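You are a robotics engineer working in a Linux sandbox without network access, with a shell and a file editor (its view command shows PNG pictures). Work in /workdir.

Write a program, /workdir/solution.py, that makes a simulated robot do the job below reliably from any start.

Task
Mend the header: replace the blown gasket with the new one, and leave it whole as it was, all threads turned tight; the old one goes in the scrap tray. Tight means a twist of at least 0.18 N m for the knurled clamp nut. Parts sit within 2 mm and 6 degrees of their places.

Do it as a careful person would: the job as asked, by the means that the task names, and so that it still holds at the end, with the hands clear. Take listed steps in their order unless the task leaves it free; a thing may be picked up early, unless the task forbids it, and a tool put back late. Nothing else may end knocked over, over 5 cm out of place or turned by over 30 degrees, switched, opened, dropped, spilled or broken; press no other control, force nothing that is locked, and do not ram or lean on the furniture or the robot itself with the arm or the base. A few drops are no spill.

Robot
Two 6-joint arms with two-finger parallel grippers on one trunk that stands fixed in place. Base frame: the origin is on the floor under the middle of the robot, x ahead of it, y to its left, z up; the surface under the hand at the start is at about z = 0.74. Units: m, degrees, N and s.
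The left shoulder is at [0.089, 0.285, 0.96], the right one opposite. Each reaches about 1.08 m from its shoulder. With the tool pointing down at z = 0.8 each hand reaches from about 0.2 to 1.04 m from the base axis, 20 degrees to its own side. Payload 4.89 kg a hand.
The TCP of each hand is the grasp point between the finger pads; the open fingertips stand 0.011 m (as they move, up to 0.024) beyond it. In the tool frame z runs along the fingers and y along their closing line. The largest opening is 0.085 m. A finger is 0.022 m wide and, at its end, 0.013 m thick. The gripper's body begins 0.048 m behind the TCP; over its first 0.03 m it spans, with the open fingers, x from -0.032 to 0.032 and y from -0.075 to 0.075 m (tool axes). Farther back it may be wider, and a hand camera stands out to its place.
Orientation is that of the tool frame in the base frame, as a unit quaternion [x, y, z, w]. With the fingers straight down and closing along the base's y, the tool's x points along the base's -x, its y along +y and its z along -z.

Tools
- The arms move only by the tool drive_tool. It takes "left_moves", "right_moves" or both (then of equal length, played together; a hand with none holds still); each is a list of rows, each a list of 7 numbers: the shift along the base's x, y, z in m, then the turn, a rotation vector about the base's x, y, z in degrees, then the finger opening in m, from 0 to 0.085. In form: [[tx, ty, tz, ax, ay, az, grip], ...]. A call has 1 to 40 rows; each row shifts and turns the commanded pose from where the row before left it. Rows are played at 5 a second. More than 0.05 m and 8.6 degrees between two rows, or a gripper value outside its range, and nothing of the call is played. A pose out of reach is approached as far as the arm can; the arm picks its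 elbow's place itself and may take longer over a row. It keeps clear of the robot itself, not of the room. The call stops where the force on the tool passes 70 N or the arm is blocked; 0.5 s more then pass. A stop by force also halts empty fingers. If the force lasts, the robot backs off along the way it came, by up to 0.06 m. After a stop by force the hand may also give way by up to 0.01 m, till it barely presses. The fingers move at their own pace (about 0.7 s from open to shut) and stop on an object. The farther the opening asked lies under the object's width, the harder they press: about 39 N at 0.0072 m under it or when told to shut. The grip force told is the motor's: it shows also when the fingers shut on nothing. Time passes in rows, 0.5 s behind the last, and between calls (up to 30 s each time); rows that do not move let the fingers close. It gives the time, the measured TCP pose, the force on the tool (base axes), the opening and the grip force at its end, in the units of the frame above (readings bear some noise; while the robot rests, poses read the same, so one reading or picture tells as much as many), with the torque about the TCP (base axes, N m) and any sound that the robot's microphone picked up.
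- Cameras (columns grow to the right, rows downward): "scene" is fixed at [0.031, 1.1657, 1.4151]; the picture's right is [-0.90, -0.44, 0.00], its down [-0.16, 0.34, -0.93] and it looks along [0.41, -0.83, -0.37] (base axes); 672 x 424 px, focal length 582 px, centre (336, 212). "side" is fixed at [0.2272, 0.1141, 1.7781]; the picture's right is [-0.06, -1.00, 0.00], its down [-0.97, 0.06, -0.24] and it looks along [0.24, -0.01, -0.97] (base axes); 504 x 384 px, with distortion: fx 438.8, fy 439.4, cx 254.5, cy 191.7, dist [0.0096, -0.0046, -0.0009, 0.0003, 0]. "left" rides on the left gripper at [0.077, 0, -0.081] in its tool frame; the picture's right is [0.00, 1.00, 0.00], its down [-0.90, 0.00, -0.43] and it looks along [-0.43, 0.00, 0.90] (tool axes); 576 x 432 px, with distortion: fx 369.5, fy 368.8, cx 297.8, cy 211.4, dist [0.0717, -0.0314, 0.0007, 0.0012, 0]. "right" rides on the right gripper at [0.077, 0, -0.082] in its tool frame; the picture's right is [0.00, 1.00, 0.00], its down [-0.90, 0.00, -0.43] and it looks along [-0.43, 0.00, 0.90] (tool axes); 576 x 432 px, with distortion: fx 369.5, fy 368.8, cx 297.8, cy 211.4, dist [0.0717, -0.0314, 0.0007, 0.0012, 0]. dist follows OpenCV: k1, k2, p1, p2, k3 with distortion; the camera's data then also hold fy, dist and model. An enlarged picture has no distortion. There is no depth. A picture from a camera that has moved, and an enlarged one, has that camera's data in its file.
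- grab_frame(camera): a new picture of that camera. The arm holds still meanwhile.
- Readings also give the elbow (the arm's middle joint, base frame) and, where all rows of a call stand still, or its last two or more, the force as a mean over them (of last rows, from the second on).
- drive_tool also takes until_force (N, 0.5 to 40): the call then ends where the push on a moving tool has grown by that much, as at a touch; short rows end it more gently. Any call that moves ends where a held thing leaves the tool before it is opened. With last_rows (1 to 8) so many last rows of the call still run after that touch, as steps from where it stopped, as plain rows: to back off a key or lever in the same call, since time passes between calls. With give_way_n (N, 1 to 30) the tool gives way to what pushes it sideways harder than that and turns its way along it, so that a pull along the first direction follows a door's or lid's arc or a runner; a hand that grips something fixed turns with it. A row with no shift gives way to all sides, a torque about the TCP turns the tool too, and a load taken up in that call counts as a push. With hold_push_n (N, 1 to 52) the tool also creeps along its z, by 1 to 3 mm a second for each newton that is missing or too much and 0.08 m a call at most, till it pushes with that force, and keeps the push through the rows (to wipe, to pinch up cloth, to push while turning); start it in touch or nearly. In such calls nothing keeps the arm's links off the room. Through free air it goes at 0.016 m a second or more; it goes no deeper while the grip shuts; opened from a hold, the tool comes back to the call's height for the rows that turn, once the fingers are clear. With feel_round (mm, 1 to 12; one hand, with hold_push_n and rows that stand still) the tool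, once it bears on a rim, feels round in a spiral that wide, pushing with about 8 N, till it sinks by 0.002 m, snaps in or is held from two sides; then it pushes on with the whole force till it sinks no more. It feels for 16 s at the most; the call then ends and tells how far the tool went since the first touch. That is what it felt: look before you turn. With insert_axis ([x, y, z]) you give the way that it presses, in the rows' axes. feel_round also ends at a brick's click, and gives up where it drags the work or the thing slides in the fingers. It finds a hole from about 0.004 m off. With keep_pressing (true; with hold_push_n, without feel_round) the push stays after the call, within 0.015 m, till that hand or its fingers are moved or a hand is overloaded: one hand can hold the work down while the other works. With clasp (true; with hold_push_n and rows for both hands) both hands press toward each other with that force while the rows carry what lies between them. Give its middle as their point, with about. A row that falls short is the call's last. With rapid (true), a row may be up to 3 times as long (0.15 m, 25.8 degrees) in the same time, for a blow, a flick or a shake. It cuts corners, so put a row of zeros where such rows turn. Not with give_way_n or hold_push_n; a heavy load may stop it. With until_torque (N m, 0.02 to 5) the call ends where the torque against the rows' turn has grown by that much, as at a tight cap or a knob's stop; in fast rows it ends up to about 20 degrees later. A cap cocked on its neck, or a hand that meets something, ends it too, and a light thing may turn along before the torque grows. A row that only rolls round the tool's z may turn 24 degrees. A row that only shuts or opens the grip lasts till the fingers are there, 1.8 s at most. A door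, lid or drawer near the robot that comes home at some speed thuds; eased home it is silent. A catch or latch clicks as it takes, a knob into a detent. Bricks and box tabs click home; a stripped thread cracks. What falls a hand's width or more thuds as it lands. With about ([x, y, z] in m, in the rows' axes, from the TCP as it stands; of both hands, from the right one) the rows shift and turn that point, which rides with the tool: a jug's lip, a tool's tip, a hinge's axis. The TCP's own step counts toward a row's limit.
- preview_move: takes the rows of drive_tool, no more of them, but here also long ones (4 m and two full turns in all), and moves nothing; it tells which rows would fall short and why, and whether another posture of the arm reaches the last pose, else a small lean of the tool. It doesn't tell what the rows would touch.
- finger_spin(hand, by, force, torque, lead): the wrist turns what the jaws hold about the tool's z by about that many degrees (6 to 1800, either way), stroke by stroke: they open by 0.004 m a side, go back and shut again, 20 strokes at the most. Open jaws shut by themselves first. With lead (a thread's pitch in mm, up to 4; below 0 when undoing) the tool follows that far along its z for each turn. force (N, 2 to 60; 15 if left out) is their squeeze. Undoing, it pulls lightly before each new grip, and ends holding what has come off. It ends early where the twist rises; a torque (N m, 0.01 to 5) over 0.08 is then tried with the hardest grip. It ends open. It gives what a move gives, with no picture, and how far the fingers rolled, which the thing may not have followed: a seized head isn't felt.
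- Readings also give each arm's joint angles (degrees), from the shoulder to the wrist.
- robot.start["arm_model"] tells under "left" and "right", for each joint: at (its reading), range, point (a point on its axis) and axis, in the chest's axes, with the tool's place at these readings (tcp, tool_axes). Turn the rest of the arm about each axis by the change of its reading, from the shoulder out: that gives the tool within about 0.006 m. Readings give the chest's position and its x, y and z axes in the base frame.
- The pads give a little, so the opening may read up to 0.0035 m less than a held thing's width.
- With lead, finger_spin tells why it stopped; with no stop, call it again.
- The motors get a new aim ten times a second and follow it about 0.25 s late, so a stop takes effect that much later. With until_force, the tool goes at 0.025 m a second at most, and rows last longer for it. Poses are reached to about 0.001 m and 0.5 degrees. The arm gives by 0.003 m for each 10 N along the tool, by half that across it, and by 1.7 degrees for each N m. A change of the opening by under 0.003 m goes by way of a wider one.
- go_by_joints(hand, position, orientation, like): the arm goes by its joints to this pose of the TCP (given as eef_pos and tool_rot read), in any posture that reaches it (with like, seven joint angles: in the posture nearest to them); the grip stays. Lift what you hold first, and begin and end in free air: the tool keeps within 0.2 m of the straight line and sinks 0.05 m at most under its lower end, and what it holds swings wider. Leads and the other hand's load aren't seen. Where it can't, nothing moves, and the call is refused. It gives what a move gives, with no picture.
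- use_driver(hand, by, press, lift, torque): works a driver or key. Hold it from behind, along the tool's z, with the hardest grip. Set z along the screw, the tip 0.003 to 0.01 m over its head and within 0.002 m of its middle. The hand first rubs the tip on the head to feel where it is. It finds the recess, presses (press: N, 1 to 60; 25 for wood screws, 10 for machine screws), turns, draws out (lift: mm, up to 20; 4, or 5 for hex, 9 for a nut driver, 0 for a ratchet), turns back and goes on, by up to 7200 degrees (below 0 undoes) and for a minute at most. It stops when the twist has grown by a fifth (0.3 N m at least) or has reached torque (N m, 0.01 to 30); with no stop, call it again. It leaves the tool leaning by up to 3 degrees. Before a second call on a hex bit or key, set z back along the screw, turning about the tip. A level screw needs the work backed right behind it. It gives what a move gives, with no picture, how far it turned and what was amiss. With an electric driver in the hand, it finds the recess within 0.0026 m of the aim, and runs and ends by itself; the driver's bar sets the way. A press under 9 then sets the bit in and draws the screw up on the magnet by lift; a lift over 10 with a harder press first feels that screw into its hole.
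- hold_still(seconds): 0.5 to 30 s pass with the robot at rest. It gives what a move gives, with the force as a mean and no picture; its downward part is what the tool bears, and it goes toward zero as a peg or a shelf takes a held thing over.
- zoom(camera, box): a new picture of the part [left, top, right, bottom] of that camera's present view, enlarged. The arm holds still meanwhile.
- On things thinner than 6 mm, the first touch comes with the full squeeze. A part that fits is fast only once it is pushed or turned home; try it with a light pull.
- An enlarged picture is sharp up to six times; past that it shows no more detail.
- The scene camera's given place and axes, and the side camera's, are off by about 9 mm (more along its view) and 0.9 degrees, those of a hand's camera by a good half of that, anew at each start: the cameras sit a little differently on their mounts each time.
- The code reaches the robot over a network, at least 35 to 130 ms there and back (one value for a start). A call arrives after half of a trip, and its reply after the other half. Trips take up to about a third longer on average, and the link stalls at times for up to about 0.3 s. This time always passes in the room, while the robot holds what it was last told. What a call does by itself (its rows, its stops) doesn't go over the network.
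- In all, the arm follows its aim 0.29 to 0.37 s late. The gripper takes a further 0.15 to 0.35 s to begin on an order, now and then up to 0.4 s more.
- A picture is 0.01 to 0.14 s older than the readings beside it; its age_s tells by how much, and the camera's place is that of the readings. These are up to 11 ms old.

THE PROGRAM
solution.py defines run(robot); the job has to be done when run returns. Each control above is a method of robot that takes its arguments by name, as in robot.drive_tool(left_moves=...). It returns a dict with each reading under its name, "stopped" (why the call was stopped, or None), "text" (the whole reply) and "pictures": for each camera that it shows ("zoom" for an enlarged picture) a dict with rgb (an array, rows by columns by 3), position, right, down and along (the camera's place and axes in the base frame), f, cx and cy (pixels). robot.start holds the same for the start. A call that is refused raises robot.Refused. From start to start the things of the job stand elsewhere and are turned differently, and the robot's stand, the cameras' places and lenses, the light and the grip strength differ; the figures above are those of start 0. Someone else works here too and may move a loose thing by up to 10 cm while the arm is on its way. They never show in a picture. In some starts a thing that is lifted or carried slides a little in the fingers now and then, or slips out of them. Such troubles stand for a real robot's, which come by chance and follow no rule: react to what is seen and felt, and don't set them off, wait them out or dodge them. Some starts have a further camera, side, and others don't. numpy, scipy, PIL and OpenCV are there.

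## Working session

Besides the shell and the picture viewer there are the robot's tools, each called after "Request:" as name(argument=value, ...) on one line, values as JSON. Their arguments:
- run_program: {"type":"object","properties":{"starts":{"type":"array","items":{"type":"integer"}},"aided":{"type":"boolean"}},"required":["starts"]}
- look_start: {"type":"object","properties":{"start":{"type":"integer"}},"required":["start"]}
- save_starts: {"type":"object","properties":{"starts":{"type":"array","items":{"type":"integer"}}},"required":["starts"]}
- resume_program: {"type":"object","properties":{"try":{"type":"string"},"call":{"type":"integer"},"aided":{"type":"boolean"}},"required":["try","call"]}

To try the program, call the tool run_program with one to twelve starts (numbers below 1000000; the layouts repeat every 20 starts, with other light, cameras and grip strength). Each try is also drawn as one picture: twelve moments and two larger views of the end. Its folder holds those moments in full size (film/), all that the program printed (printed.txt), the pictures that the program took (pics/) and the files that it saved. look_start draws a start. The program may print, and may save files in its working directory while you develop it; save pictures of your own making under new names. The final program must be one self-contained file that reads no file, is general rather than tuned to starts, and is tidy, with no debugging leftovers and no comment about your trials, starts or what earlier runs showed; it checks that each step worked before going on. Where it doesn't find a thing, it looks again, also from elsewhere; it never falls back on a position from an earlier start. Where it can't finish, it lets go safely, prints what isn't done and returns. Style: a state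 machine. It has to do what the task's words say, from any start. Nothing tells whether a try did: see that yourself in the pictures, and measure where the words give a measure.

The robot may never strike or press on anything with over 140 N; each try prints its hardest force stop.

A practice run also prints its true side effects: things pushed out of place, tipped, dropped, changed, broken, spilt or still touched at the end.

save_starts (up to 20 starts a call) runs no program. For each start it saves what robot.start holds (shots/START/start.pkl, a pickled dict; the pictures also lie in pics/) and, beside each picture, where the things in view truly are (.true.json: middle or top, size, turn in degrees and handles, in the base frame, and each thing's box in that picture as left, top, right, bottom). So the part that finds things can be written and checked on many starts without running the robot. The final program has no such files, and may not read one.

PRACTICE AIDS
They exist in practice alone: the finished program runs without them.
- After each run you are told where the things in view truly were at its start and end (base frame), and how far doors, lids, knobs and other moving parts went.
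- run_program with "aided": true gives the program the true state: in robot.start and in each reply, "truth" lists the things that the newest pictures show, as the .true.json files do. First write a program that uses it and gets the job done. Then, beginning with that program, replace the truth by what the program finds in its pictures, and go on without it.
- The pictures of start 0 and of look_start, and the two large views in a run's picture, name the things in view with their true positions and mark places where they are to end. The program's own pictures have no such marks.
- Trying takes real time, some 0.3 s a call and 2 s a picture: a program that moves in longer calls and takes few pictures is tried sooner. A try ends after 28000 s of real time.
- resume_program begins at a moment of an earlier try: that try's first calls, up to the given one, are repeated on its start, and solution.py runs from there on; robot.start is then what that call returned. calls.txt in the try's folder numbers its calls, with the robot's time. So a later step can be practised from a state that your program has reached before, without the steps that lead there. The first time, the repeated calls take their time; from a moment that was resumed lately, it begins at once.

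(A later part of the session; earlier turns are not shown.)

```bash
cd /workdir/dev; wc -l *.py; cat job.py
```

```text
   167 arm.py
    33 ba.py
    72 base.py
    66 bench.py
    31 cam.py
    13 data.py
     1 drops.py
    21 e1.py
    18 e10.py
    20 e11.py
    24 e2.py
    12 e3.py
    56 e4.py
    27 e5.py
    35 e6.py
    53 e7.py
   147 e8.py
   179 e9.py
     8 ed.py
    14 ev.py
   165 geo.py
    93 hook.py
   790 job.py
    42 kin.py
     6 lg.py
    64 lib.py
    16 mk.py
   155 mon.py
    13 mont.py
   211 motion.py
    20 o1.py
     6 o2.py
    18 o3.py
   141 p1.py
     6 p2.py
    16 p3.py
   276 see.py
   127 shapes.py
    22 t1.py
    27 t10.py
    14 t11.py
     8 t12.py
     6 t13.py
    14 t14.py
    12 t15.py
    14 t16.py
    18 t17.py
     7 t18.py
    11 t19.py
     8 t1r.py
    15 t2.py
     4 t20.py
    16 t21.py
     8 t22.py
    32 t3.py
    14 t4.py
    23 t5.py
    16 t6.py
    31 t7.py
    19 t7b.py
    18 t8.py
     7 t9.py
    17 tr.py
  3543 total


# ---------------------------------------------------------------- the job

TRAVEL = 0.15
TIGHT = 0.3
LEANS = (0, 10, -10, 15, -15, 20, -20, 25, -25)
LEAN_RANGE, TIPPING = (-25, 60), 68
CRAMPED = 1000
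DRAWN_BACK = Pose([0, 0, -0.04])
FINGER_ROOM = Shape([Prism(rounded_box(11, 34, 2), 0, 20)], [ring(rounded_box(11, 34, 2), 20)])

# A pose of the hand, how dear it is, and its use: to "work" with the part, to "turn" it up, to "shift" it, or only to "look".
Grip = namedtuple("Grip", "cost hand use", defaults=["work"])


def righting_lean(held):
    """The lean of the hand that brings a part held so nearest to upright."""
    return np.clip((lean_for(held.R.apply(UP)) + 90) % 360 - 90, *LEAN_RANGE)


class Part:
    """A loose thing: its place on the header, where it was last seen, and where it is to wait."""

    def __init__(self, name, kind, place=None, pose=None):
        self.name, self.kind, self.shape = name, kind, kind.shape
        self.place, self.pose, self.spot = place, pose, None

    def alike(self, pose):
        """The poses that look the same as this one."""
        return [pose * Pose(R=turn("z", angle)) for angle in range(0, 360, max(30, self.shape.period))]

    def on_studs(self, pose=None):
        if not self.place:
            return False
        off = self.place.inv() * (pose or self.pose)
        half = self.shape.period / 2
        return (np.hypot(*off.p[:2]) < 0.003 and (half < 1 or abs((off.yaw + half) % (2 * half) - half) < 5)
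                and -0.003 < off.p[2] < STUD_TOP - self.kind.seat and off.tilt < 25)

    def as_expected(self, pose):
        return self.on_studs(pose) or self.pose.apart(pose) < 0.006 and abs(self.pose.tilt - pose.tilt) < 10

    def gap(self):
        """How high over its place on the header it is."""
        return self.pose.p[2] - self.place.p[2]


class Job:
    """A state machine: each state is a method that returns the next one."""

    def __init__(self, robot):
        self.robot, self.arm = robot, Arm(robot, "left")
        self.mount = self.arm.pose.inv() * camera_pose(robot.start["pictures"]["left"])
        self.wood, self.header, self.bench = WOOD, None, None
        self.views, self.parts, self.steps, self.bad_grips = [], [], [], []
        self.old = self.tray = self.rest = None
        self.part = self.goal = self.held = self.use = None
        self.tries = self.stops = 0

    def run(self):
        state = self.find_header
        try:
            while state:
                try:
                    state = state()
                except Slipped:
                    state = self.recover
                except Stopped:
                    self.stops += 1
                    if self.stops > 3 or not self.part:
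                        raise
                    state = self.back_off
        except (Trouble, self.robot.Refused) as trouble:
            self.give_up(trouble)

    def count_try(self, failure, limit=24):
        self.tries += 1
        if self.tries > limit:
            raise Trouble(failure)

    @property
    def level(self):
        """The height of the bench."""
        return self.header.p[2]

    def standing(self, without=None):
        """The shapes and poses of what is known to stand on the bench."""
        things = [(BASE, self.header)] + [(REST, self.rest)] * bool(self.rest)
        return things + [(part.shape, self.arm.pose * self.held if self.held and part is self.part else part.pose)
                         for part in self.parts if part is not without and part.pose]

    def fixed(self, without):
        """The same but for the gasket's rest, whose place is only guessed."""
        return [thing for thing in self.standing(without) if thing[0] is not REST]

    # ---- looking

    def look(self):
        picture = self.robot.grab_frame(camera=self.arm.hand)["pictures"][self.arm.hand]
        return View(picture, self.arm.pose, self.arm.read("opening"), self.mount, self.wood)

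    def look_at(self, point, distance, yaw=0, lean=0):
        """A picture with the fingers pointing at a place; leant outward if the arm needs that."""
        axis = unit(np.cross(point - self.arm.chain.point[0], UP))
        for outward in range(0, 50, 5):
            R = Rot.from_rotvec(axis * outward, degrees=True) * hand_rotation(yaw, lean)
            pose = Pose(point - R.apply([0, 0, distance]), R)
            if self.arm.reaches(pose):
                self.arm.move(pose, rest=2)
                break
        return self.look()

    def overviews(self):
        """Pictures from high up of the bench round the header, one after the other."""
        for dx, dy, lean in ((-0.17, -0.02, 20), (-0.17, -0.22, 20), (-0.13, -0.12, 5),
                             (-0.17, 0.15, 20), (-0.02, -0.1, 20), (-0.02, 0.08, 20), (-0.3, -0.1, 20)):
            yield self.look_at(self.header.p + [dx, dy, 0], 0.33, lean=lean)

    def onto_bench(self, view, part, pose):
        """The pose that looks the same from the camera, but has the part touch the bench."""
        sight = pose.apply(part.shape.middle) - view.eye
        return Pose(pose.p + sight * (self.level - part.shape.bottom(pose)) / sight[2], pose.R)

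    def credible(self, view, part, seen):
        """Whether a sighting is clear, has the part's colour, and is of a place where the part can be."""
        core = seen.pose.apply(part.shape.core)
        beyond = core.mean(0) + 0.04 * unit(core.mean(0) - view.eye)
        twins = [(other.shape, other.pose) for other in self.parts if other.kind is part.kind and other is not part]
        taken = clearance(core, self.fixed(part)).min() < -0.003 or hidden(beyond, view.eye, twins)
        astray = self.bench and not self.bench.inland(core).any()
        return (seen.support > 0.45 and view.painted(part.shape, seen.pose) > max(0.25, 1.05 - seen.support)
                and (part.on_studs(seen.pose) or not taken) and not astray)

    def confirm(self, view, part, guess, freedom=(4, 4, 3, 2, 2, 12)):
        """A sighting of the part, if the picture shows it near this pose."""
        view = view.behind(self.fixed(part))
        seen = fit([view], part.shape, guess, freedom)
        if seen.support < 0.3:
            return None
        if part.on_studs(seen.pose):
            centred = Pose([*part.place.p[:2], seen.pose.p[2]], seen.pose.R)
            seen = fit([view], part.shape, centred, np.minimum(freedom, (0.3, 0.3, 4, 2, 2, 4)))
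        elif part.shape.bottom(seen.pose) < self.level + 0.003:
            seen = fit([view], part.shape, self.onto_bench(view, part, seen.pose), (2, 2, 0, 0, 0, 2), FINE)
        return seen if self.credible(view, part, seen) else None

    def guesses(self, view, part):
        """Poses worth trying for a part, the likelier kinds first: where it was, on the studs, lying on the bench."""
        if part.pose:
            yield [part.pose]
        if self.bench and part.place:
            yield [part.place.raised(height) for height in np.arange(0, STUD_TOP - part.kind.seat, 0.006)]
        if part.kind is NUT:
            places = chain(*(self.likely(view, part, lie) for lie in NUT.lies if lie[0] % 180 == 0))
            yield (way for pose in places if view.painted(part.shape, pose) > 0.25 for way in self.all_ways(view, part, pose))
        else:
            yield chain(*(self.likely(view, part, lie) for lie in part.kind.lies))

    def likely(self, view, part, lie):
        """The likeliest poses in the whole picture of the part lying in one way."""
        axis, height = view.axes[:, 2], view.eye[2] - self.level
        lying = Pose(view.eye - axis * height / axis[2], turn("xy", lie[:2]))
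        return sweep(view, part.shape, lying.raised(self.level + lie[2] - part.shape.bottom(lying)), 0.9 * height, 4)

    def all_ways(self, view, part, pose):
        """Each way in which a small round part can lie at this place in the picture."""
        for roll, pitch, _ in part.kind.lies:
            for yaw in range(0, 360, 30 if roll % 180 else 360):
                R = turn("xyz", (roll, pitch, yaw)) * pose.R.inv()
                yield self.onto_bench(view, part, pose.turned(R, pose.apply(part.shape.middle)))

    def askew(self, view, part):
        """Poses that fit the picture's patches of the part's colour, in any orientation and on top of other things too."""
        (colour, paint), = part.shape.paint
        others, found = self.standing(part), []
        pixels = np.linalg.norm(paint - paint.mean(0), axis=1).max() * view.lens[0, 0] / (view.eye[2] - self.level)
        lines = [view.eye + np.outer(self.level + np.arange(0.012, 0.1, 0.02) - view.eye[2], sight / sight[2])
                 for sight in view.patches(colour, pixels)]
        lines = [line[(self.bench.inland(line) > 0) & ~hidden(line, view.eye, others)] for line in lines]
        for line in islice((line for line in lines if len(line)), 3):
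            for point in line[(line[:, 2] < self.level + 0.04) | (clearance(line, others) < 0.025)]:
                found += tumble(view, part.shape, point, 8)
        poses = []
        for _, pose in sorted(found, key=lambda pair: -pair[0])[:24]:
            if pose.tilt > 90 and not part.kind.handles:
                pose = pose.turned(Rot.from_rotvec(pose.R.apply([np.pi, 0, 0])), pose.apply(part.shape.middle))
            pose, support = fit([view], part.shape, pose, (5, 5, 10, 10, 10, 10), (4, 3, 3, 2, 2, 1.3))
            if support > 0.45 and not any(pose.apart(other) < 0.004 and pose.angle(other) < 8 for other in poses):
                poses.append(pose)
        return poses

    def triangulate(self, views, part, poses):
        """The best sighting in two pictures, starting from poses that fit the first one."""
        views, found = [view.behind(self.fixed(part)) for view in views], []
        for pose in poses:
            sight = unit(pose.p - views[0].eye)
            found += [fit(views, part.shape, Pose(pose.p + sight * way, pose.R), (5, 5, 5, 8, 8, 8), (4, 3, 2))
                      for way in (-0.012, 0, 0.012)]
        found = [fit(views, part.shape, seen.pose, (4, 4, 4, 8, 8, 8)) for seen in sorted(found, key=lambda seen: -seen.support)[:6]]
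        return best_of(seen for seen in found if all(self.credible(view, part, seen) for view in views))

    def spot(self, view, part):
        """The best sighting of the part in a picture, if there is one."""
        best = None
        for guesses in self.guesses(view, part):
            seen = best_of(self.confirm(view, part, guess) for guess in guesses)
            if seen and (not best or seen.support > best.support + 0.05):
                best = seen
            if best and best.support > 0.7:
                break
        return best

    def spot_askew(self, view, part):
        """A sighting of a part that lies anyhow, made sure of by a second look from well aside."""
        poses = self.askew(view, part)
        if not poses:
            return None
        middle, choices = poses[0].apply(part.shape.middle), []
        for yaw in range(0, 360, 30):
            hand = self.aloft(Pose(middle, hand_rotation(yaw)))
            alike = unit((hand * self.mount).p - middle) @ unit(view.eye - middle)
            choices.append(Grip(40 * self.unseen(poses[0], hand) + 300 * max(0, alike - 0.87), hand))
        self.travel(self.best_hand(choices).hand)
        return self.triangulate([view, self.look()], part, poses)

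    def search(self, part, *views):
        """Finds a part in these pictures, or else from higher up."""
        for pictures in chain([views], ([view] for view in self.overviews())):
            seen = best_of(self.spot(view, part) for view in pictures)
            if seen and len(pictures) > 1 and part.kind is not TRAY:
                seen = fit(pictures, part.shape, seen.pose, (8, 8, 8, 0.5, 0.5, 4), (6, 5, 4, 3, 2, *FINE))
            if part is self.part and not (seen and (seen.support > 0.65 or part.as_expected(seen.pose))):
                seen = self.spot_askew(pictures[0], part) or seen
            if seen:
                part.pose = min(part.alike(seen.pose), key=(part.pose or self.header).angle)
                if part.kind is NEW_GASKET and abs(part.pose.p[2] - self.level - REST_TOP) < 0.005 and part.pose.tilt < 4:
                    self.rest = Pose([*part.pose.p[:2], self.level], turn("z", part.pose.yaw))
                return
        raise Trouble(f"the {part.name} is nowhere to be seen")

    def see_hold(self):
        """Measures how the part lies in the fingers now; it may have slid, or swung about their closing line."""
        hand, view, best = self.arm.pose, self.look(), None
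        for swing in (0, 20, -20, 40, -40, 60, -60):
            guess = hand * self.held.turned(turn("y", swing), UP * PAD)
            seen = track(view, self.part.shape, guess, (6, 1, 6, 4, 6, 4), hand.R)
            if seen.support > (max(0.6, best.support + 0.05 if best else 0) if swing else 0.5):
                best = seen
            if best and best.support > 0.78:
                break
        if best:
            self.held = hand.inv() * best.pose
        self.part.pose = hand * self.held
        return bool(best)

    # ---- choosing poses

    def aloft(self, hand):
        """This pose of the hand at a height at which it and its load clear what stands on the bench."""
        below = max(0.025, -self.part.shape.bottom(Pose(R=hand.R) * self.held) if self.held else 0)
        top = max(shape.top(pose) for shape, pose in self.standing(self.part if self.held else None))
        return hand.raised(max(self.level + TRAVEL, top + 0.012 + below) - hand.p[2])

    def in_reach(self, hand):
        """Whether the hand can come down to this pose from above."""
        return self.arm.gets_to(self.aloft(hand), hand.p[2])

    def unseen(self, pose, hand):
        """The share of the part in this pose that other things hide from the camera."""
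        return hidden(pose.apply(self.part.shape.points[::5]), (hand * self.mount).p, self.standing(self.part)).mean()

    def best_hand(self, choices, opening=None):
        """Of some poses of the hand: the cheapest that is in reach, has room round it, is upright and needs the least turn."""
< truncated lines 340-547 >
...m(part, self.header, [self.header * Pose(UP * part.kind.hold, DOWN)]) * self.header
        return self.begin_step

    # ---- states: taking one part to its goal

    def begin_step(self):
        if not self.steps:
            return self.finish
        (self.part, self.goal), self.tries, self.bad_grips = self.steps[0], 0, []
        return self.find

    def end_step(self):
        self.part.spot = self.part.pose if self.goal == "the bench" else None
        self.steps.pop(0)
        return self.begin_step

    def find(self):
        """Looks at the part from right above it, and decides what it needs."""
        part, expected = self.part, self.part.pose
        self.count_try(f"the {part.name} does not get to {self.goal}")
        self.arm.grip = part.kind.wide
        self.travel(self.best_grip().hand)
        self.search(part, self.look())
        if part.pose.apart(expected) > 0.015 or self.arm.pose.p[2] > self.level + 2 * TRAVEL:
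            return self.find
        if part.kind is NUT and part.on_studs():
            return self.unscrew if self.goal == "the bench" else self.screw_down
        return self.end_step if self.arrived() else self.grasp

    def arrived(self):
        part = self.part
        if self.goal == "the header":
            return part.on_studs() and part.gap() < 0.0035 and part.pose.tilt < 4
        if self.goal == "the tray":
            return (np.abs((self.tray.pose.inv() * part.pose).apply(part.shape.points)) < [0.07, 0.05, 0.022]).all()
        return part.pose.apart(part.spot) < 0.02 and part.pose.p[2] < self.level + 0.003 and part.pose.tilt < 8

    def grasp(self):
        part, (cost, hand, use) = self.part, self.best_grip()
        if not part.on_studs() and (cost >= CRAMPED or len(self.bad_grips) > 3):
            return self.drag
        if np.linalg.norm((hand.p - self.arm.aim.p)[:2]) > 0.01 or hand.angle(self.arm.aim) > 8:
            self.travel(hand)
        self.bad_grips.append(hand)
        if not self.come_down(hand, 0.04):
            return self.find
        self.arm.settle(hand.p, level=True)
        seen = self.confirm(self.look(), part, part.pose, (3, 3, 1, 1, 1, 3))
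        if not seen or seen.pose.apart(part.pose) > 0.005:
            return self.find
        if not part.on_studs():
            self.arm.settle(hand.p + seen.pose.p - part.pose.p, level=True)
        part.pose = seen.pose
        if not self.take_hold(use):
            return self.find
        self.bad_grips.pop()
        return self.lift

    def drag(self):
        """Slides a part that the fingers cannot get round toward the open bench, with their shut tips pressed on it."""
        part, arm = self.part, self.arm
        points, standing, choices = part.pose.apply(part.shape.points), self.standing(part), []
        ways = [turn("z", angle).apply([0.06, 0, 0]) for angle in range(0, 360, 15)]
        lowered = points + UP * (self.level - points[:, 2].min())
        way = min(ways, key=lambda way: sum(self.bench.crowding(lowered + way * share, standing) for share in (0.3, 0.55, 0.8)))
        for place, yaw, lean in product(part.pose.apply([part.shape.middle, *part.shape.core[::3]]), range(0, 360, 45), (0, 15, -15)):
            near, R = points[np.linalg.norm((points - place)[:, :2], axis=1) < 0.024], hand_rotation(yaw, lean)
            hand = Pose([*place[:2], near[:, 2].max()] - R.apply([0, 0, fingertip(0)]), R)
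            choices.append(Grip(400 * np.linalg.norm(place - points.mean(0)) + 8 * self.failures(hand), hand))
        hand = self.best_hand(choices, 0).hand
        self.bad_grips = [hand]
        arm.open(0)
        self.travel(hand)
        self.come_down(hand.raised(-0.02), 0.04)
        if arm.pose.p[2] > hand.p[2] - 0.018:
            arm.wipe(way, 6)
            part.pose = Pose(part.pose.p + way, part.pose.R)
        self.rise()
        return self.find

    def lift(self):
        part, start = self.part, self.arm.aim
        if part.kind is CASTING and part.on_studs() and self.old.on_studs():
            self.shed_gasket()
        if not self.slide_to(self.aloft(start).p[2]):
            self.arm.feel(start.p[2], 8)
            self.let_go()
            return self.find
        return self.carry

    def carry(self):
        """Looks at how the part is held, and sends it on its way."""
        self.arm.drive(self.arm.still())
        self.see_hold()
        if self.use != "work" or self.held.tilt < 148:
            return self.set_right
        return {"the header": self.put_on, "the bench": self.lay_down, "the tray": self.scrap}[self.goal]

    def shed_gasket(self):
        """The old gasket may cling to the casting; rubbing its holes along the studs strips it off."""
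        start, across, grip = self.arm.aim, self.header.R.apply([0, 0.004, 0]), self.arm.grip
        seat = self.header.apply(ring(lozenge(17, 8), 31, 1)[:, :3])
        for rub in ([*across, 0, 0, 0], [*-across, 0, 0, 0], [0, 0, 0, 0, 0, 4], [0, 0, 0, 0, 0, -4]) * 4:
            self.slide_to(start.p[2] + 0.046)
            self.arm.drive(self.arm.still())
            view, casting = self.look(), self.arm.pose * self.held
            bare = seat[view.behind([(BASE, self.header), (CASTING.shape, casting), (OLD_GASKET.shape, casting.raised(-0.003))]).shows(seat)]
            if len(bare) < 3 or view.colour("rust", bare).mean() > view.colour("steel", bare).mean():
                return
            self.slide_to(start.p[2] + 0.008)
            self.arm.drive([[*rub, grip]] + [[0, 0, 0.004, 0, 0, 0, grip]] * 5 + [[*np.negative(rub), grip]])
        raise Trouble("the old gasket does not come off the casting")

    def set_right(self):
        """Sets a fallen part down in the open: turned toward upright or, if only held to be shifted, where that can follow."""
        part, lean, hand = self.part, lean_of(self.arm.aim), None
        self.count_try(f"the {part.name} cannot be set upright")
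        best = lean if self.use == "shift" else righting_lean(self.held)
        for end in [best] + [end for end in (best - 8, best - 16) if end - lean >= TIPPING]:
            trial = Pose(R=hand_rotation(0, end))
            points = np.vstack([(trial * self.held).apply(part.shape.points), trial.apply(finger_points(self.arm.read("opening")))])
            trial.p = self.header.p - [*points[:, :2].mean(0), points[:, 2].min()]
            lying = trial * self.held
            next_grips = sorted(self.other_grips(lying), key=lambda grip: grip.cost) if self.use == "shift" else []
            hands = [trial, trial * DRAWN_BACK] + [grip.hand for grip in next_grips[:1]]
            with suppress(Trouble):
                hand = self.make_room(part, lying, hands, range(0, 360, 15), False) * trial
                break
        if not hand:
            raise Trouble(f"there is no room on the bench to turn the {part.name} up")
        self.travel(upright(hand))
        self.travel(hand)
        if self.set_down(hand, self.level):
            return self.find
        self.bench.blocked.append((FINGER_ROOM, Pose([*hand.p[:2], self.level], turn("z", upright(hand).yaw))))
        self.draw_up()
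        return self.carry

    def lay_down(self):
        part = self.part
        self.count_try(f"the {part.name} cannot be laid down")
        lying = Pose(self.header.p, turn("z", part.pose.yaw))
        part.spot = self.make_room(part, lying, [lying * self.held.inv()]) * lying
        if self.lay_at(part.spot):
            return self.find
        self.bench.blocked.append((FINGER_ROOM, part.spot))
        return self.lay_down

    def scrap(self):
        self.count_try(f"the {self.part.name} does not go into the tray")
        expected = self.tray.pose
        self.travel(self.hand_for(expected))
        self.search(self.tray, self.look())
        floor = Pose([*self.tray.pose.p[:2], self.level + TRAY_FLOOR], turn("z", self.tray.pose.yaw))
        return self.find if self.tray.pose.apart(expected) < 0.015 and self.lay_at(floor) else self.scrap

    def lay_at(self, goal):
        """Lays the held part down and lets go of it; false if something is in the way."""
        part = self.part
        self.travel(self.hand_for(goal))
        self.see_hold()
        hand = self.hand_for(goal)
        hand = hand.raised(max(0, goal.p[2] - hand.apply(finger_points(self.arm.read("opening")))[:, 2].min()))
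        if not self.set_down(hand, goal.p[2]):
            return False
        part.pose = part.pose.raised(goal.p[2] - part.pose.p[2])
        return True

    def put_on(self):
        """Threads the held part over the studs and takes it down to its place; failing that, has it gripped afresh."""
        part, tips = self.part, self.level + STUD_TOP
        for aside in ((0, 0), (0, 0), (1, 0), (-1, 0), (0, 1), (0, -1)):
            over = Pose([*part.place.p[:2] + np.multiply(aside, MM), tips + 0.005], part.place.R)
            if self.thread_on(over):
                break
        else:
            return self.lay_down
        seated = self.arm.pose.p[2] - part.gap()
        for force in (4,) if part.kind is NUT else (6, 6, 6):
            self.arm.feel(seated - 0.002, force, 0.003)
            if self.arm.pose.p[2] < seated + 0.002:
                break
        self.let_go()
        if part.kind is not NUT:
            part.pose = min(part.alike(part.place), key=part.pose.angle)
        return self.find

    def thread_on(self, over):
        """Brings the held part to this pose over the studs and lowers it; true if they have entered its holes."""
        if self.part.pose.apart(over) > 0.02:
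            self.travel(self.hand_for(over))
        for _ in range(3):
            before = self.held
            self.see_hold()
            hand = self.hand_for(over)
            if hand.apart(self.arm.pose) < 0.001 and before.apart(self.held) < 0.001:
                break
            self.arm.go(hand, 0.01)
            self.arm.settle(hand.p)
        for force in (6, 6, 8):
            if not self.arm.feel(hand.p[2] - 0.011, force):
                break
        if self.see_hold() and self.part.pose.p[2] < over.p[2] - 0.0085 and self.part.pose.tilt < 8:
            return True
        self.arm.go(hand.raised(0.005), 0.005)
        return False

    def over_nut(self, sense):
        """Brings the open hand round a nut on its stud, the wrist wound back for a stroke in this sense."""
        part = self.part
        hand = upright(Pose([*part.place.p[:2], part.pose.p[2] + NUT.hold + 0.001], self.arm.aim.R))
        self.travel(hand)
        self.arm.drive(self.arm.roll(-sense * self.arm.wrist_room(-sense)))
        if not self.come_down(Pose(hand.p, self.arm.aim.R), 0.02):
            return False
        self.arm.settle(hand.p)
        return True

    def regrip(self, degrees):
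        """Rows that let go of the nut, turn back and grip it again."""
        return self.arm.still(NUT.wide) + self.arm.roll(degrees, grip=NUT.wide) + self.arm.still(NUT.tight)

    def unscrew(self):
        """Turns the nut up its stud stroke by stroke, till a light pull lifts it."""
        part, arm = self.part, self.arm
        if not self.over_nut(1) or not arm.shut(NUT.tight):
            arm.open(NUT.wide)
            return self.find
        stroke, risen = arm.wrist_room(1), part.gap()
        while risen < STUD_TOP - NUT.seat - 0.004:
            arm.drive(arm.roll(stroke, PITCH))
            risen += PITCH * stroke / 360
            z = arm.aim.p[2]
            if risen > 0.006 and arm.holding:
                if not arm.feel(arm.pose.p[2] + 0.004, 5, 0.001):
                    part.pose = part.place.raised(risen + 0.004)
                    return self.lift if self.take_hold() else self.find
                arm.go(arm.aim.raised(z - arm.aim.p[2]))
            arm.drive(self.regrip(-stroke))
        arm.open(NUT.wide)
        return self.find

    def screw_down(self):
        """Runs the nut down its stud and, once it is seen to sit on the yoke, turns it tight."""
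        part, arm = self.part, self.arm
        if not self.over_nut(-1):
            return self.find
        stroke, left = arm.wrist_room(-1), part.gap()
        if left > 0.0008 and arm.shut(NUT.tight):
            arm.go(arm.aim.raised(-0.001))
            while not arm.drive(arm.roll(-stroke, PITCH, pace=23.5 if left > 0.0015 else 14), until_torque=0.15):
                left -= PITCH * stroke / 360
                if left < -0.002:
                    break
                arm.drive(self.regrip(stroke))
            arm.open(NUT.wide)
            arm.drive(arm.roll(max(0, arm.wrist_room(1) - 150)) + arm.still())
        seen = self.confirm(self.look(), part, part.place.raised(max(0, left)), (0.3, 0.3, 4, 0.3, 0.3, 0))
        part.pose = seen.pose if seen else part.pose
        if not seen or part.gap() > 0.0015:
            return self.find
        arm.settle(part.place.p + UP * (NUT.hold + 0.001))
        part.pose = part.place
        return self.end_step if arm.tighten(TIGHT) else self.find

    def recover(self):
        """The part has left the fingers: it is looked for where it fell, and so is whatever it may have struck."""
        self.let_go()
        self.arm.drive(self.arm.still())
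        self.search(self.part, self.look())
        if not self.part.on_studs():
            views = list(islice(self.overviews(), 3))
            for other in self.parts:
                if other is not self.part and not other.on_studs():
                    with suppress(Trouble):
                        self.search(other, *views)
        return self.find

    def back_off(self):
        """A move was stopped: the hand goes up and begins that part's move anew."""
        self.arm.move(self.arm.aim.raised(0.03), 0.01)
        return self.carry if self.held else self.find

    def finish(self):
        """Takes the hand away and checks the whole."""
        self.arm.open(NUT.wide)
        self.rise()
        view = self.look_at(self.header.p + UP * 0.06, 0.17, lean=-15)
        pose, support = fit([view], HEADER, self.header, (2, 2, 2, 0, 0, 2))
        whole = support > 0.5 and pose.apart(self.header) < 0.002 and view.painted(HEADER, pose) > 0.5
        print("The header is mended." if whole else "All steps are done, but the header does not look as it did.")
        return None

    def give_up(self, trouble):
        """Sets down what the hand holds, takes the hand away and tells what is left."""
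        self.arm.loaded = False
        with suppress(Trouble, self.robot.Refused):
            if self.held:
                self.arm.feel(self.level + 0.02, 5, 0.004)
                self.let_go()
            elif self.bench:
                self.arm.open(max(self.arm.grip, NUT.wide))
                self.rise()
        left = ", ".join(f"{part.name} to {goal}" for part, goal in dict.fromkeys(self.steps)) or "the whole job"
        print(f"Stopped: {trouble}. Not done: {left}.")


def run(robot):
    Job(robot).run()
```

```bash
cd /workdir/dev; cat motion.py bench.py
```

```text
# ---------------------------------------------------------------- the arm

class Trouble(Exception):
    """The job cannot be carried on."""


class Stopped(Trouble):
    """A move through free air did not get there."""


class Slipped(Exception):
    """What the hand held has left it."""


def hand_rotation(yaw, lean=0.0):
    """Fingers down, turned about the vertical and leant about their closing line."""
    return turn("z", yaw) * turn("y", lean) * DOWN


def lean_for(way):
    """The lean at which this direction, given in the tool's axes, points up."""
    return np.degrees(np.arctan2(way[0], -way[2]))


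def lean_of(hand):
    return lean_for(hand.R.inv().apply(UP))


def upright(hand):
    """The same pose of the hand without its lean."""
    x, y, _ = hand.R.apply([0, 1, 0])
    return Pose(hand.p, hand_rotation(np.degrees(np.arctan2(-x, y))))


class Chain:
    """Kinematics of one arm, to know beforehand what it reaches."""

    def __init__(self, start, hand):
        model = start["arm_model"][hand]
        axes, origin = np.array(start["chest axes"], float), np.array(start["chest position"])
        self.used = [i for i, (low, high) in enumerate(model["range"]) if high > low]
        self.at = np.radians(model["at"])[self.used]
        self.range = np.array(model["range"])[self.used]
        self.point = origin + np.array(model["point"])[self.used] @ axes
        self.axis = np.array(model["axis"])[self.used] @ axes
        self.tcp = origin + np.array(model["tcp"]) @ axes
        self.frame = (np.array(model["tool_axes"]) @ axes).T

    def forward(self, q):
        """The tool's place and axes, and the joints' places and axes."""
        R, t, points, axes = np.eye(3), np.zeros(3), [], []
        turns = Rot.from_rotvec(self.axis * (q - self.at)[:, None]).as_matrix()
        for point, axis, joint in zip(self.point, self.axis, turns):
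            points.append(R @ point + t)
            axes.append(R @ axis)
            t, R = t + R @ (point - joint @ point), R @ joint
        p = R @ self.tcp + t
        return p, R @ self.frame, np.array(points), np.array(axes)

    def solve(self, pose, margin=3.0):
        """Joint angles for a pose, or None if it is not reached with some margin and the wrist high enough."""
        q = self.at.copy()
        for _ in range(30):
            at, frame, points, axes = self.forward(q)
            miss = np.r_[pose.p - at, Rot.from_matrix(pose.R.as_matrix() @ frame.T).as_rotvec()]
            if np.abs(miss).max() < 1e-3:
                q = np.degrees(q)
                q[-1] = (q[-1] + 180) % 360 - 180
                inside = (q > self.range[:, 0] + margin) & (q < self.range[:, 1] - margin)
                return q if inside.all() and points[:-1, 2].min() > BENCH_Z + 0.135 else None
            J = np.hstack([np.cross(axes, at - points), axes]).T
            step = np.linalg.solve(J.T @ J + 1e-4 * np.eye(len(q)), J.T @ miss)
            q += step * min(1, 0.3 / max(np.abs(step[:-1]).max(), 1e-9))
        return None

    def heading(self, q):
        """The hand's turn about the vertical, not wrapped round."""
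        return q[0] * self.axis[0, 2] + q[-1] * self.axis[-1, 2]


class Arm:
    """One arm: keeps track of the commanded pose (aim) and moves to absolute ones."""

    def __init__(self, robot, hand):
        self.robot, self.hand = robot, hand
        self.chain = Chain(robot.start, hand)
        self.reply = robot.start
        self.grip = min(0.085, self.read("opening"))
        self.aim = self.pose
        self.loaded = False

    def read(self, name):
        return self.reply[f"{self.hand}_{name}"]

    @property
    def pose(self):
        return Pose(self.read("eef_pos"), Rot.from_quat(self.read("tool_rot")))

    @property
    def joints(self):
        return np.array(self.read("joint angles"))[self.chain.used]

    @property
    def holding(self):
        return self.read("grasp_force") > 8 and self.read("opening") > self.grip + 0.003

    def reaches(self, pose):
        return self.chain.solve(pose) is not None

    def drive(self, rows, **options):
        """Plays rows; returns why they were stopped, or None."""
        rows = np.array(rows, float)
        self.grip = rows[-1, 6]
        for first in range(0, len(rows), 40):
            part, start = rows[first:first + 40], self.aim
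            self.reply = self.robot.drive_tool(**{f"{self.hand}_moves": part.tolist()}, **options)
            stopped, way, R = self.reply["stopped"], part[:, :3].sum(0), start.R
            for row in part:
                R = Rot.from_rotvec(row[3:6], degrees=True) * R
            self.aim = Pose(start.p + way, R)
            if not stopped and ("short by" in self.reply["text"] or np.linalg.norm(self.aim.p - self.pose.p) > 0.012):
                stopped = "fell short"
            if stopped and "row's line" in stopped and way.any() and np.abs(part[:, 3:6]).sum() < 0.5:
                self.aim = Pose(start.p + way * np.dot(self.pose.p - start.p, way) / np.dot(way, way), start.R)
            elif stopped:
                self.aim = self.pose
            if self.loaded and not self.holding:
                raise Slipped
            if stopped:
                return stopped
        return None

    def still(self, grip=None):
        return [[0, 0, 0, 0, 0, 0, self.grip if grip is None else grip]]

    def rows_to(self, goal, step, pace=8):
        """Rows of a straight move, in which the wrist turns the way that stays within its range; none if out of reach."""
        way, yaw, tilt = goal.p - self.aim.p, 0.0, (self.aim.R.inv() * goal.R).as_rotvec()
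        if np.linalg.norm(tilt) > 0.1:
            q = self.chain.solve(goal, 0)
            if q is None:
                return []
            yaw = self.chain.heading(q) - self.chain.heading(self.joints)
            tilt = (self.aim.R.inv() * turn("z", -yaw) * goal.R).as_rotvec()
        n = int(np.ceil(max(1, np.linalg.norm(way) / step, (abs(yaw) + np.degrees(np.linalg.norm(tilt))) / pace)))
        turned = [turn("z", yaw * i / n) * self.aim.R * Rot.from_rotvec(tilt * i / n) for i in range(n + 1)]
        return [[*way / n, *(b * a.inv()).as_rotvec(degrees=True), self.grip] for a, b in zip(turned, turned[1:])]

    def gets_to(self, over, z):
        """Whether the arm can go to a pose, and from there straight down to a height, without meeting the robot."""
        rows = self.rows_to(over, 0.15, 45)
        down = [[0, 0, z - over.p[2], 0, 0, 0, self.grip]]
        return bool(rows) and "short" not in self.robot.preview_move(**{f"{self.hand}_moves": np.array(rows + down).tolist()})["text"]

    def move(self, goal, step=0.04, rest=0, **options):
        """A straight move; returns why it was stopped, or None."""
        rows = self.rows_to(goal, step)
        return self.drive(rows + self.still() * rest, **options) if rows else "out of reach"

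    def go(self, goal, step=0.04, rest=0):
        """A move through free air."""
        stopped = self.move(goal, step, rest)
        if stopped:
            raise Stopped(f"a move was stopped ({stopped})")
        if rest > 1:
            self.aim = Pose(self.pose.p, self.aim.R)

    def feel(self, z, force, step=0.002):
        """Goes up or down to a height; true if it met something on the way."""
        return bool(self.move(self.aim.raised(z - self.pose.p[2]), step, until_force=force))

    def wipe(self, way, force):
        """Moves level while it keeps pressing on what it touches."""
        n = int(np.linalg.norm(way) / 0.002)
        self.drive([[*way / n, 0, 0, 0, self.grip]] * n, hold_push_n=force)
        self.aim = self.pose

    def settle(self, point, level=False):
        """Takes out what the joints' friction leaves of a move; if level, sideways only."""
        for _ in range(3):
            miss = (point - self.pose.p) * [1, 1, not level]
            if np.linalg.norm(miss) < 0.0006:
                break
            self.drive([[*0.7 * miss, 0, 0, 0, self.grip]])

    def roll(self, degrees, lead=0.0, grip=None, pace=23.5):
        """Rows that turn the hand about the vertical, following a thread of this lead."""
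        n = int(np.ceil(max(1, abs(degrees) / pace)))
        return [[0, 0, lead * degrees / 360 / n, 0, 0, degrees / n, self.grip if grip is None else grip]] * n

    def wrist_room(self, sense):
        """Degrees that the wrist can still turn about the vertical in this sense."""
        way = sense * self.chain.axis[-1, 2]
        return abs(self.chain.range[-1][int(way > 0)]) - 8 - way * self.joints[-1]

    def open(self, opening):
        self.loaded = False
        self.drive(self.still(opening))

    def shut(self, opening):
        """Shuts the fingers; true if they hold something."""
        self.drive(self.still(opening))
        return self.holding

    def tighten(self, torque):
        """Turns the nut between the fingers on; true if its twist rose to the torque."""
        self.reply = self.robot.finger_spin(hand=self.hand, by=200, lead=PITCH / MM, torque=torque)
        self.aim, self.grip = self.pose, min(0.085, self.read("opening"))
        return "torque asked" in (self.reply["stopped"] or "")


# ---------------------------------------------------------------- the bench

def clearance(points, things):
    """How far each point is from the nearest of these things (shape and pose), up to 3 cm."""
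    room = np.full(points.shape[:-1], 0.03)
    for shape, pose in things:
        near = np.linalg.norm(points - pose.p, axis=-1) < shape.size + 0.03
        room[near] = np.minimum(room[near], shape.distance(pose.inv().apply(points[near])))
    return room


class Bench:
    """A map of the bare wood round the header; all else, but for the gap to the robot, counts as rising steeply from its rim."""

    CELL, HALF = 0.005, 90

    def __init__(self, centre, views, standing):
        self.centre, self.corner = centre, centre - np.array([1, 1, 0]) * self.CELL * self.HALF
        steps = np.arange(2 * self.HALF + 1) * self.CELL
        self.grid = np.stack(np.meshgrid(steps, steps, [0], indexing="ij"), -1)[:, :, 0] + self.corner
        bare, other = np.zeros((2, len(steps), len(steps)), bool)
        for view in views:
            seen, wood = view.behind(standing).shows(self.grid), view.colour("wood", self.grid) > 0.2
            bare |= seen & wood
            other |= seen & ~wood
        under = clearance(self.grid, standing) < 0.012
        patches, _ = ndimage.label(ndimage.binary_opening(ndimage.binary_closing(bare & ~other | under), iterations=2))
        wood = patches == patches[self.HALF, self.HALF]
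        free = wood.copy()
        free[:np.argmax(wood.sum(1) > wood.sum(1).max() / 2) + 1] = True
        self.from_rim = ndimage.distance_transform_edt(ndimage.binary_fill_holes(wood)) * self.CELL
        self.beyond = (ndimage.distance_transform_edt(~free) - ndimage.distance_transform_edt(free)) * self.CELL
        self.blocked = []

    def cells(self, points):
        return tuple(np.moveaxis(np.clip(np.round((points - self.corner) / self.CELL).astype(int), 0, 2 * self.HALF), -1, 0)[:2])

    def inland(self, points):
        """How far points are inside the rim of the bare wood."""
        return self.from_rim[self.cells(points)]

    def room(self, points, standing):
        """How far a set of points keeps from everything but the bare wood."""
        beyond, height = self.beyond[self.cells(points)], points[..., 2] - self.corner[2]
        rim = np.maximum(-beyond, (height - 0.015 - 1.5 * beyond) / 1.8)
        return np.minimum(rim, clearance(points, standing + self.blocked)).min(-1)

    def crowding(self, points, standing):
        """How closely a set of points is hemmed in by things and by the rim."""
        room = np.minimum(self.room(points[:, None], standing), self.inland(points))
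        return np.mean((0.03 - room) ** 3)

    def spots(self, thing, hand, yaws, standing):
        """Poses on the bench at which the points of a thing and of the hand have room, the best first."""
        places = self.grid[::2, ::2].reshape(-1, 3)
        places = places[(self.inland(places) > 0.03) & (self.room(places[:, None], standing) > 0.015)]
        remote = 0.03 * np.linalg.norm(places - self.centre, axis=1) - 0.25 * np.minimum(self.inland(places), 0.09)
        found = []
        for rank, yaw in enumerate(yaws):
            points = places[:, None] + turn("z", yaw).apply(np.vstack([thing, hand]))
            room = np.minimum(self.room(points, standing), self.inland(points[:, :len(thing)]).min(1))
            cost = remote - np.minimum(room, 0.02) + 0.002 * rank / len(yaws)
            found += [(cost[i], i, yaw) for i in np.flatnonzero(room > 0.006)]
        return (Pose(places[i], turn("z", yaw)) for _, i, yaw in sorted(found))
```

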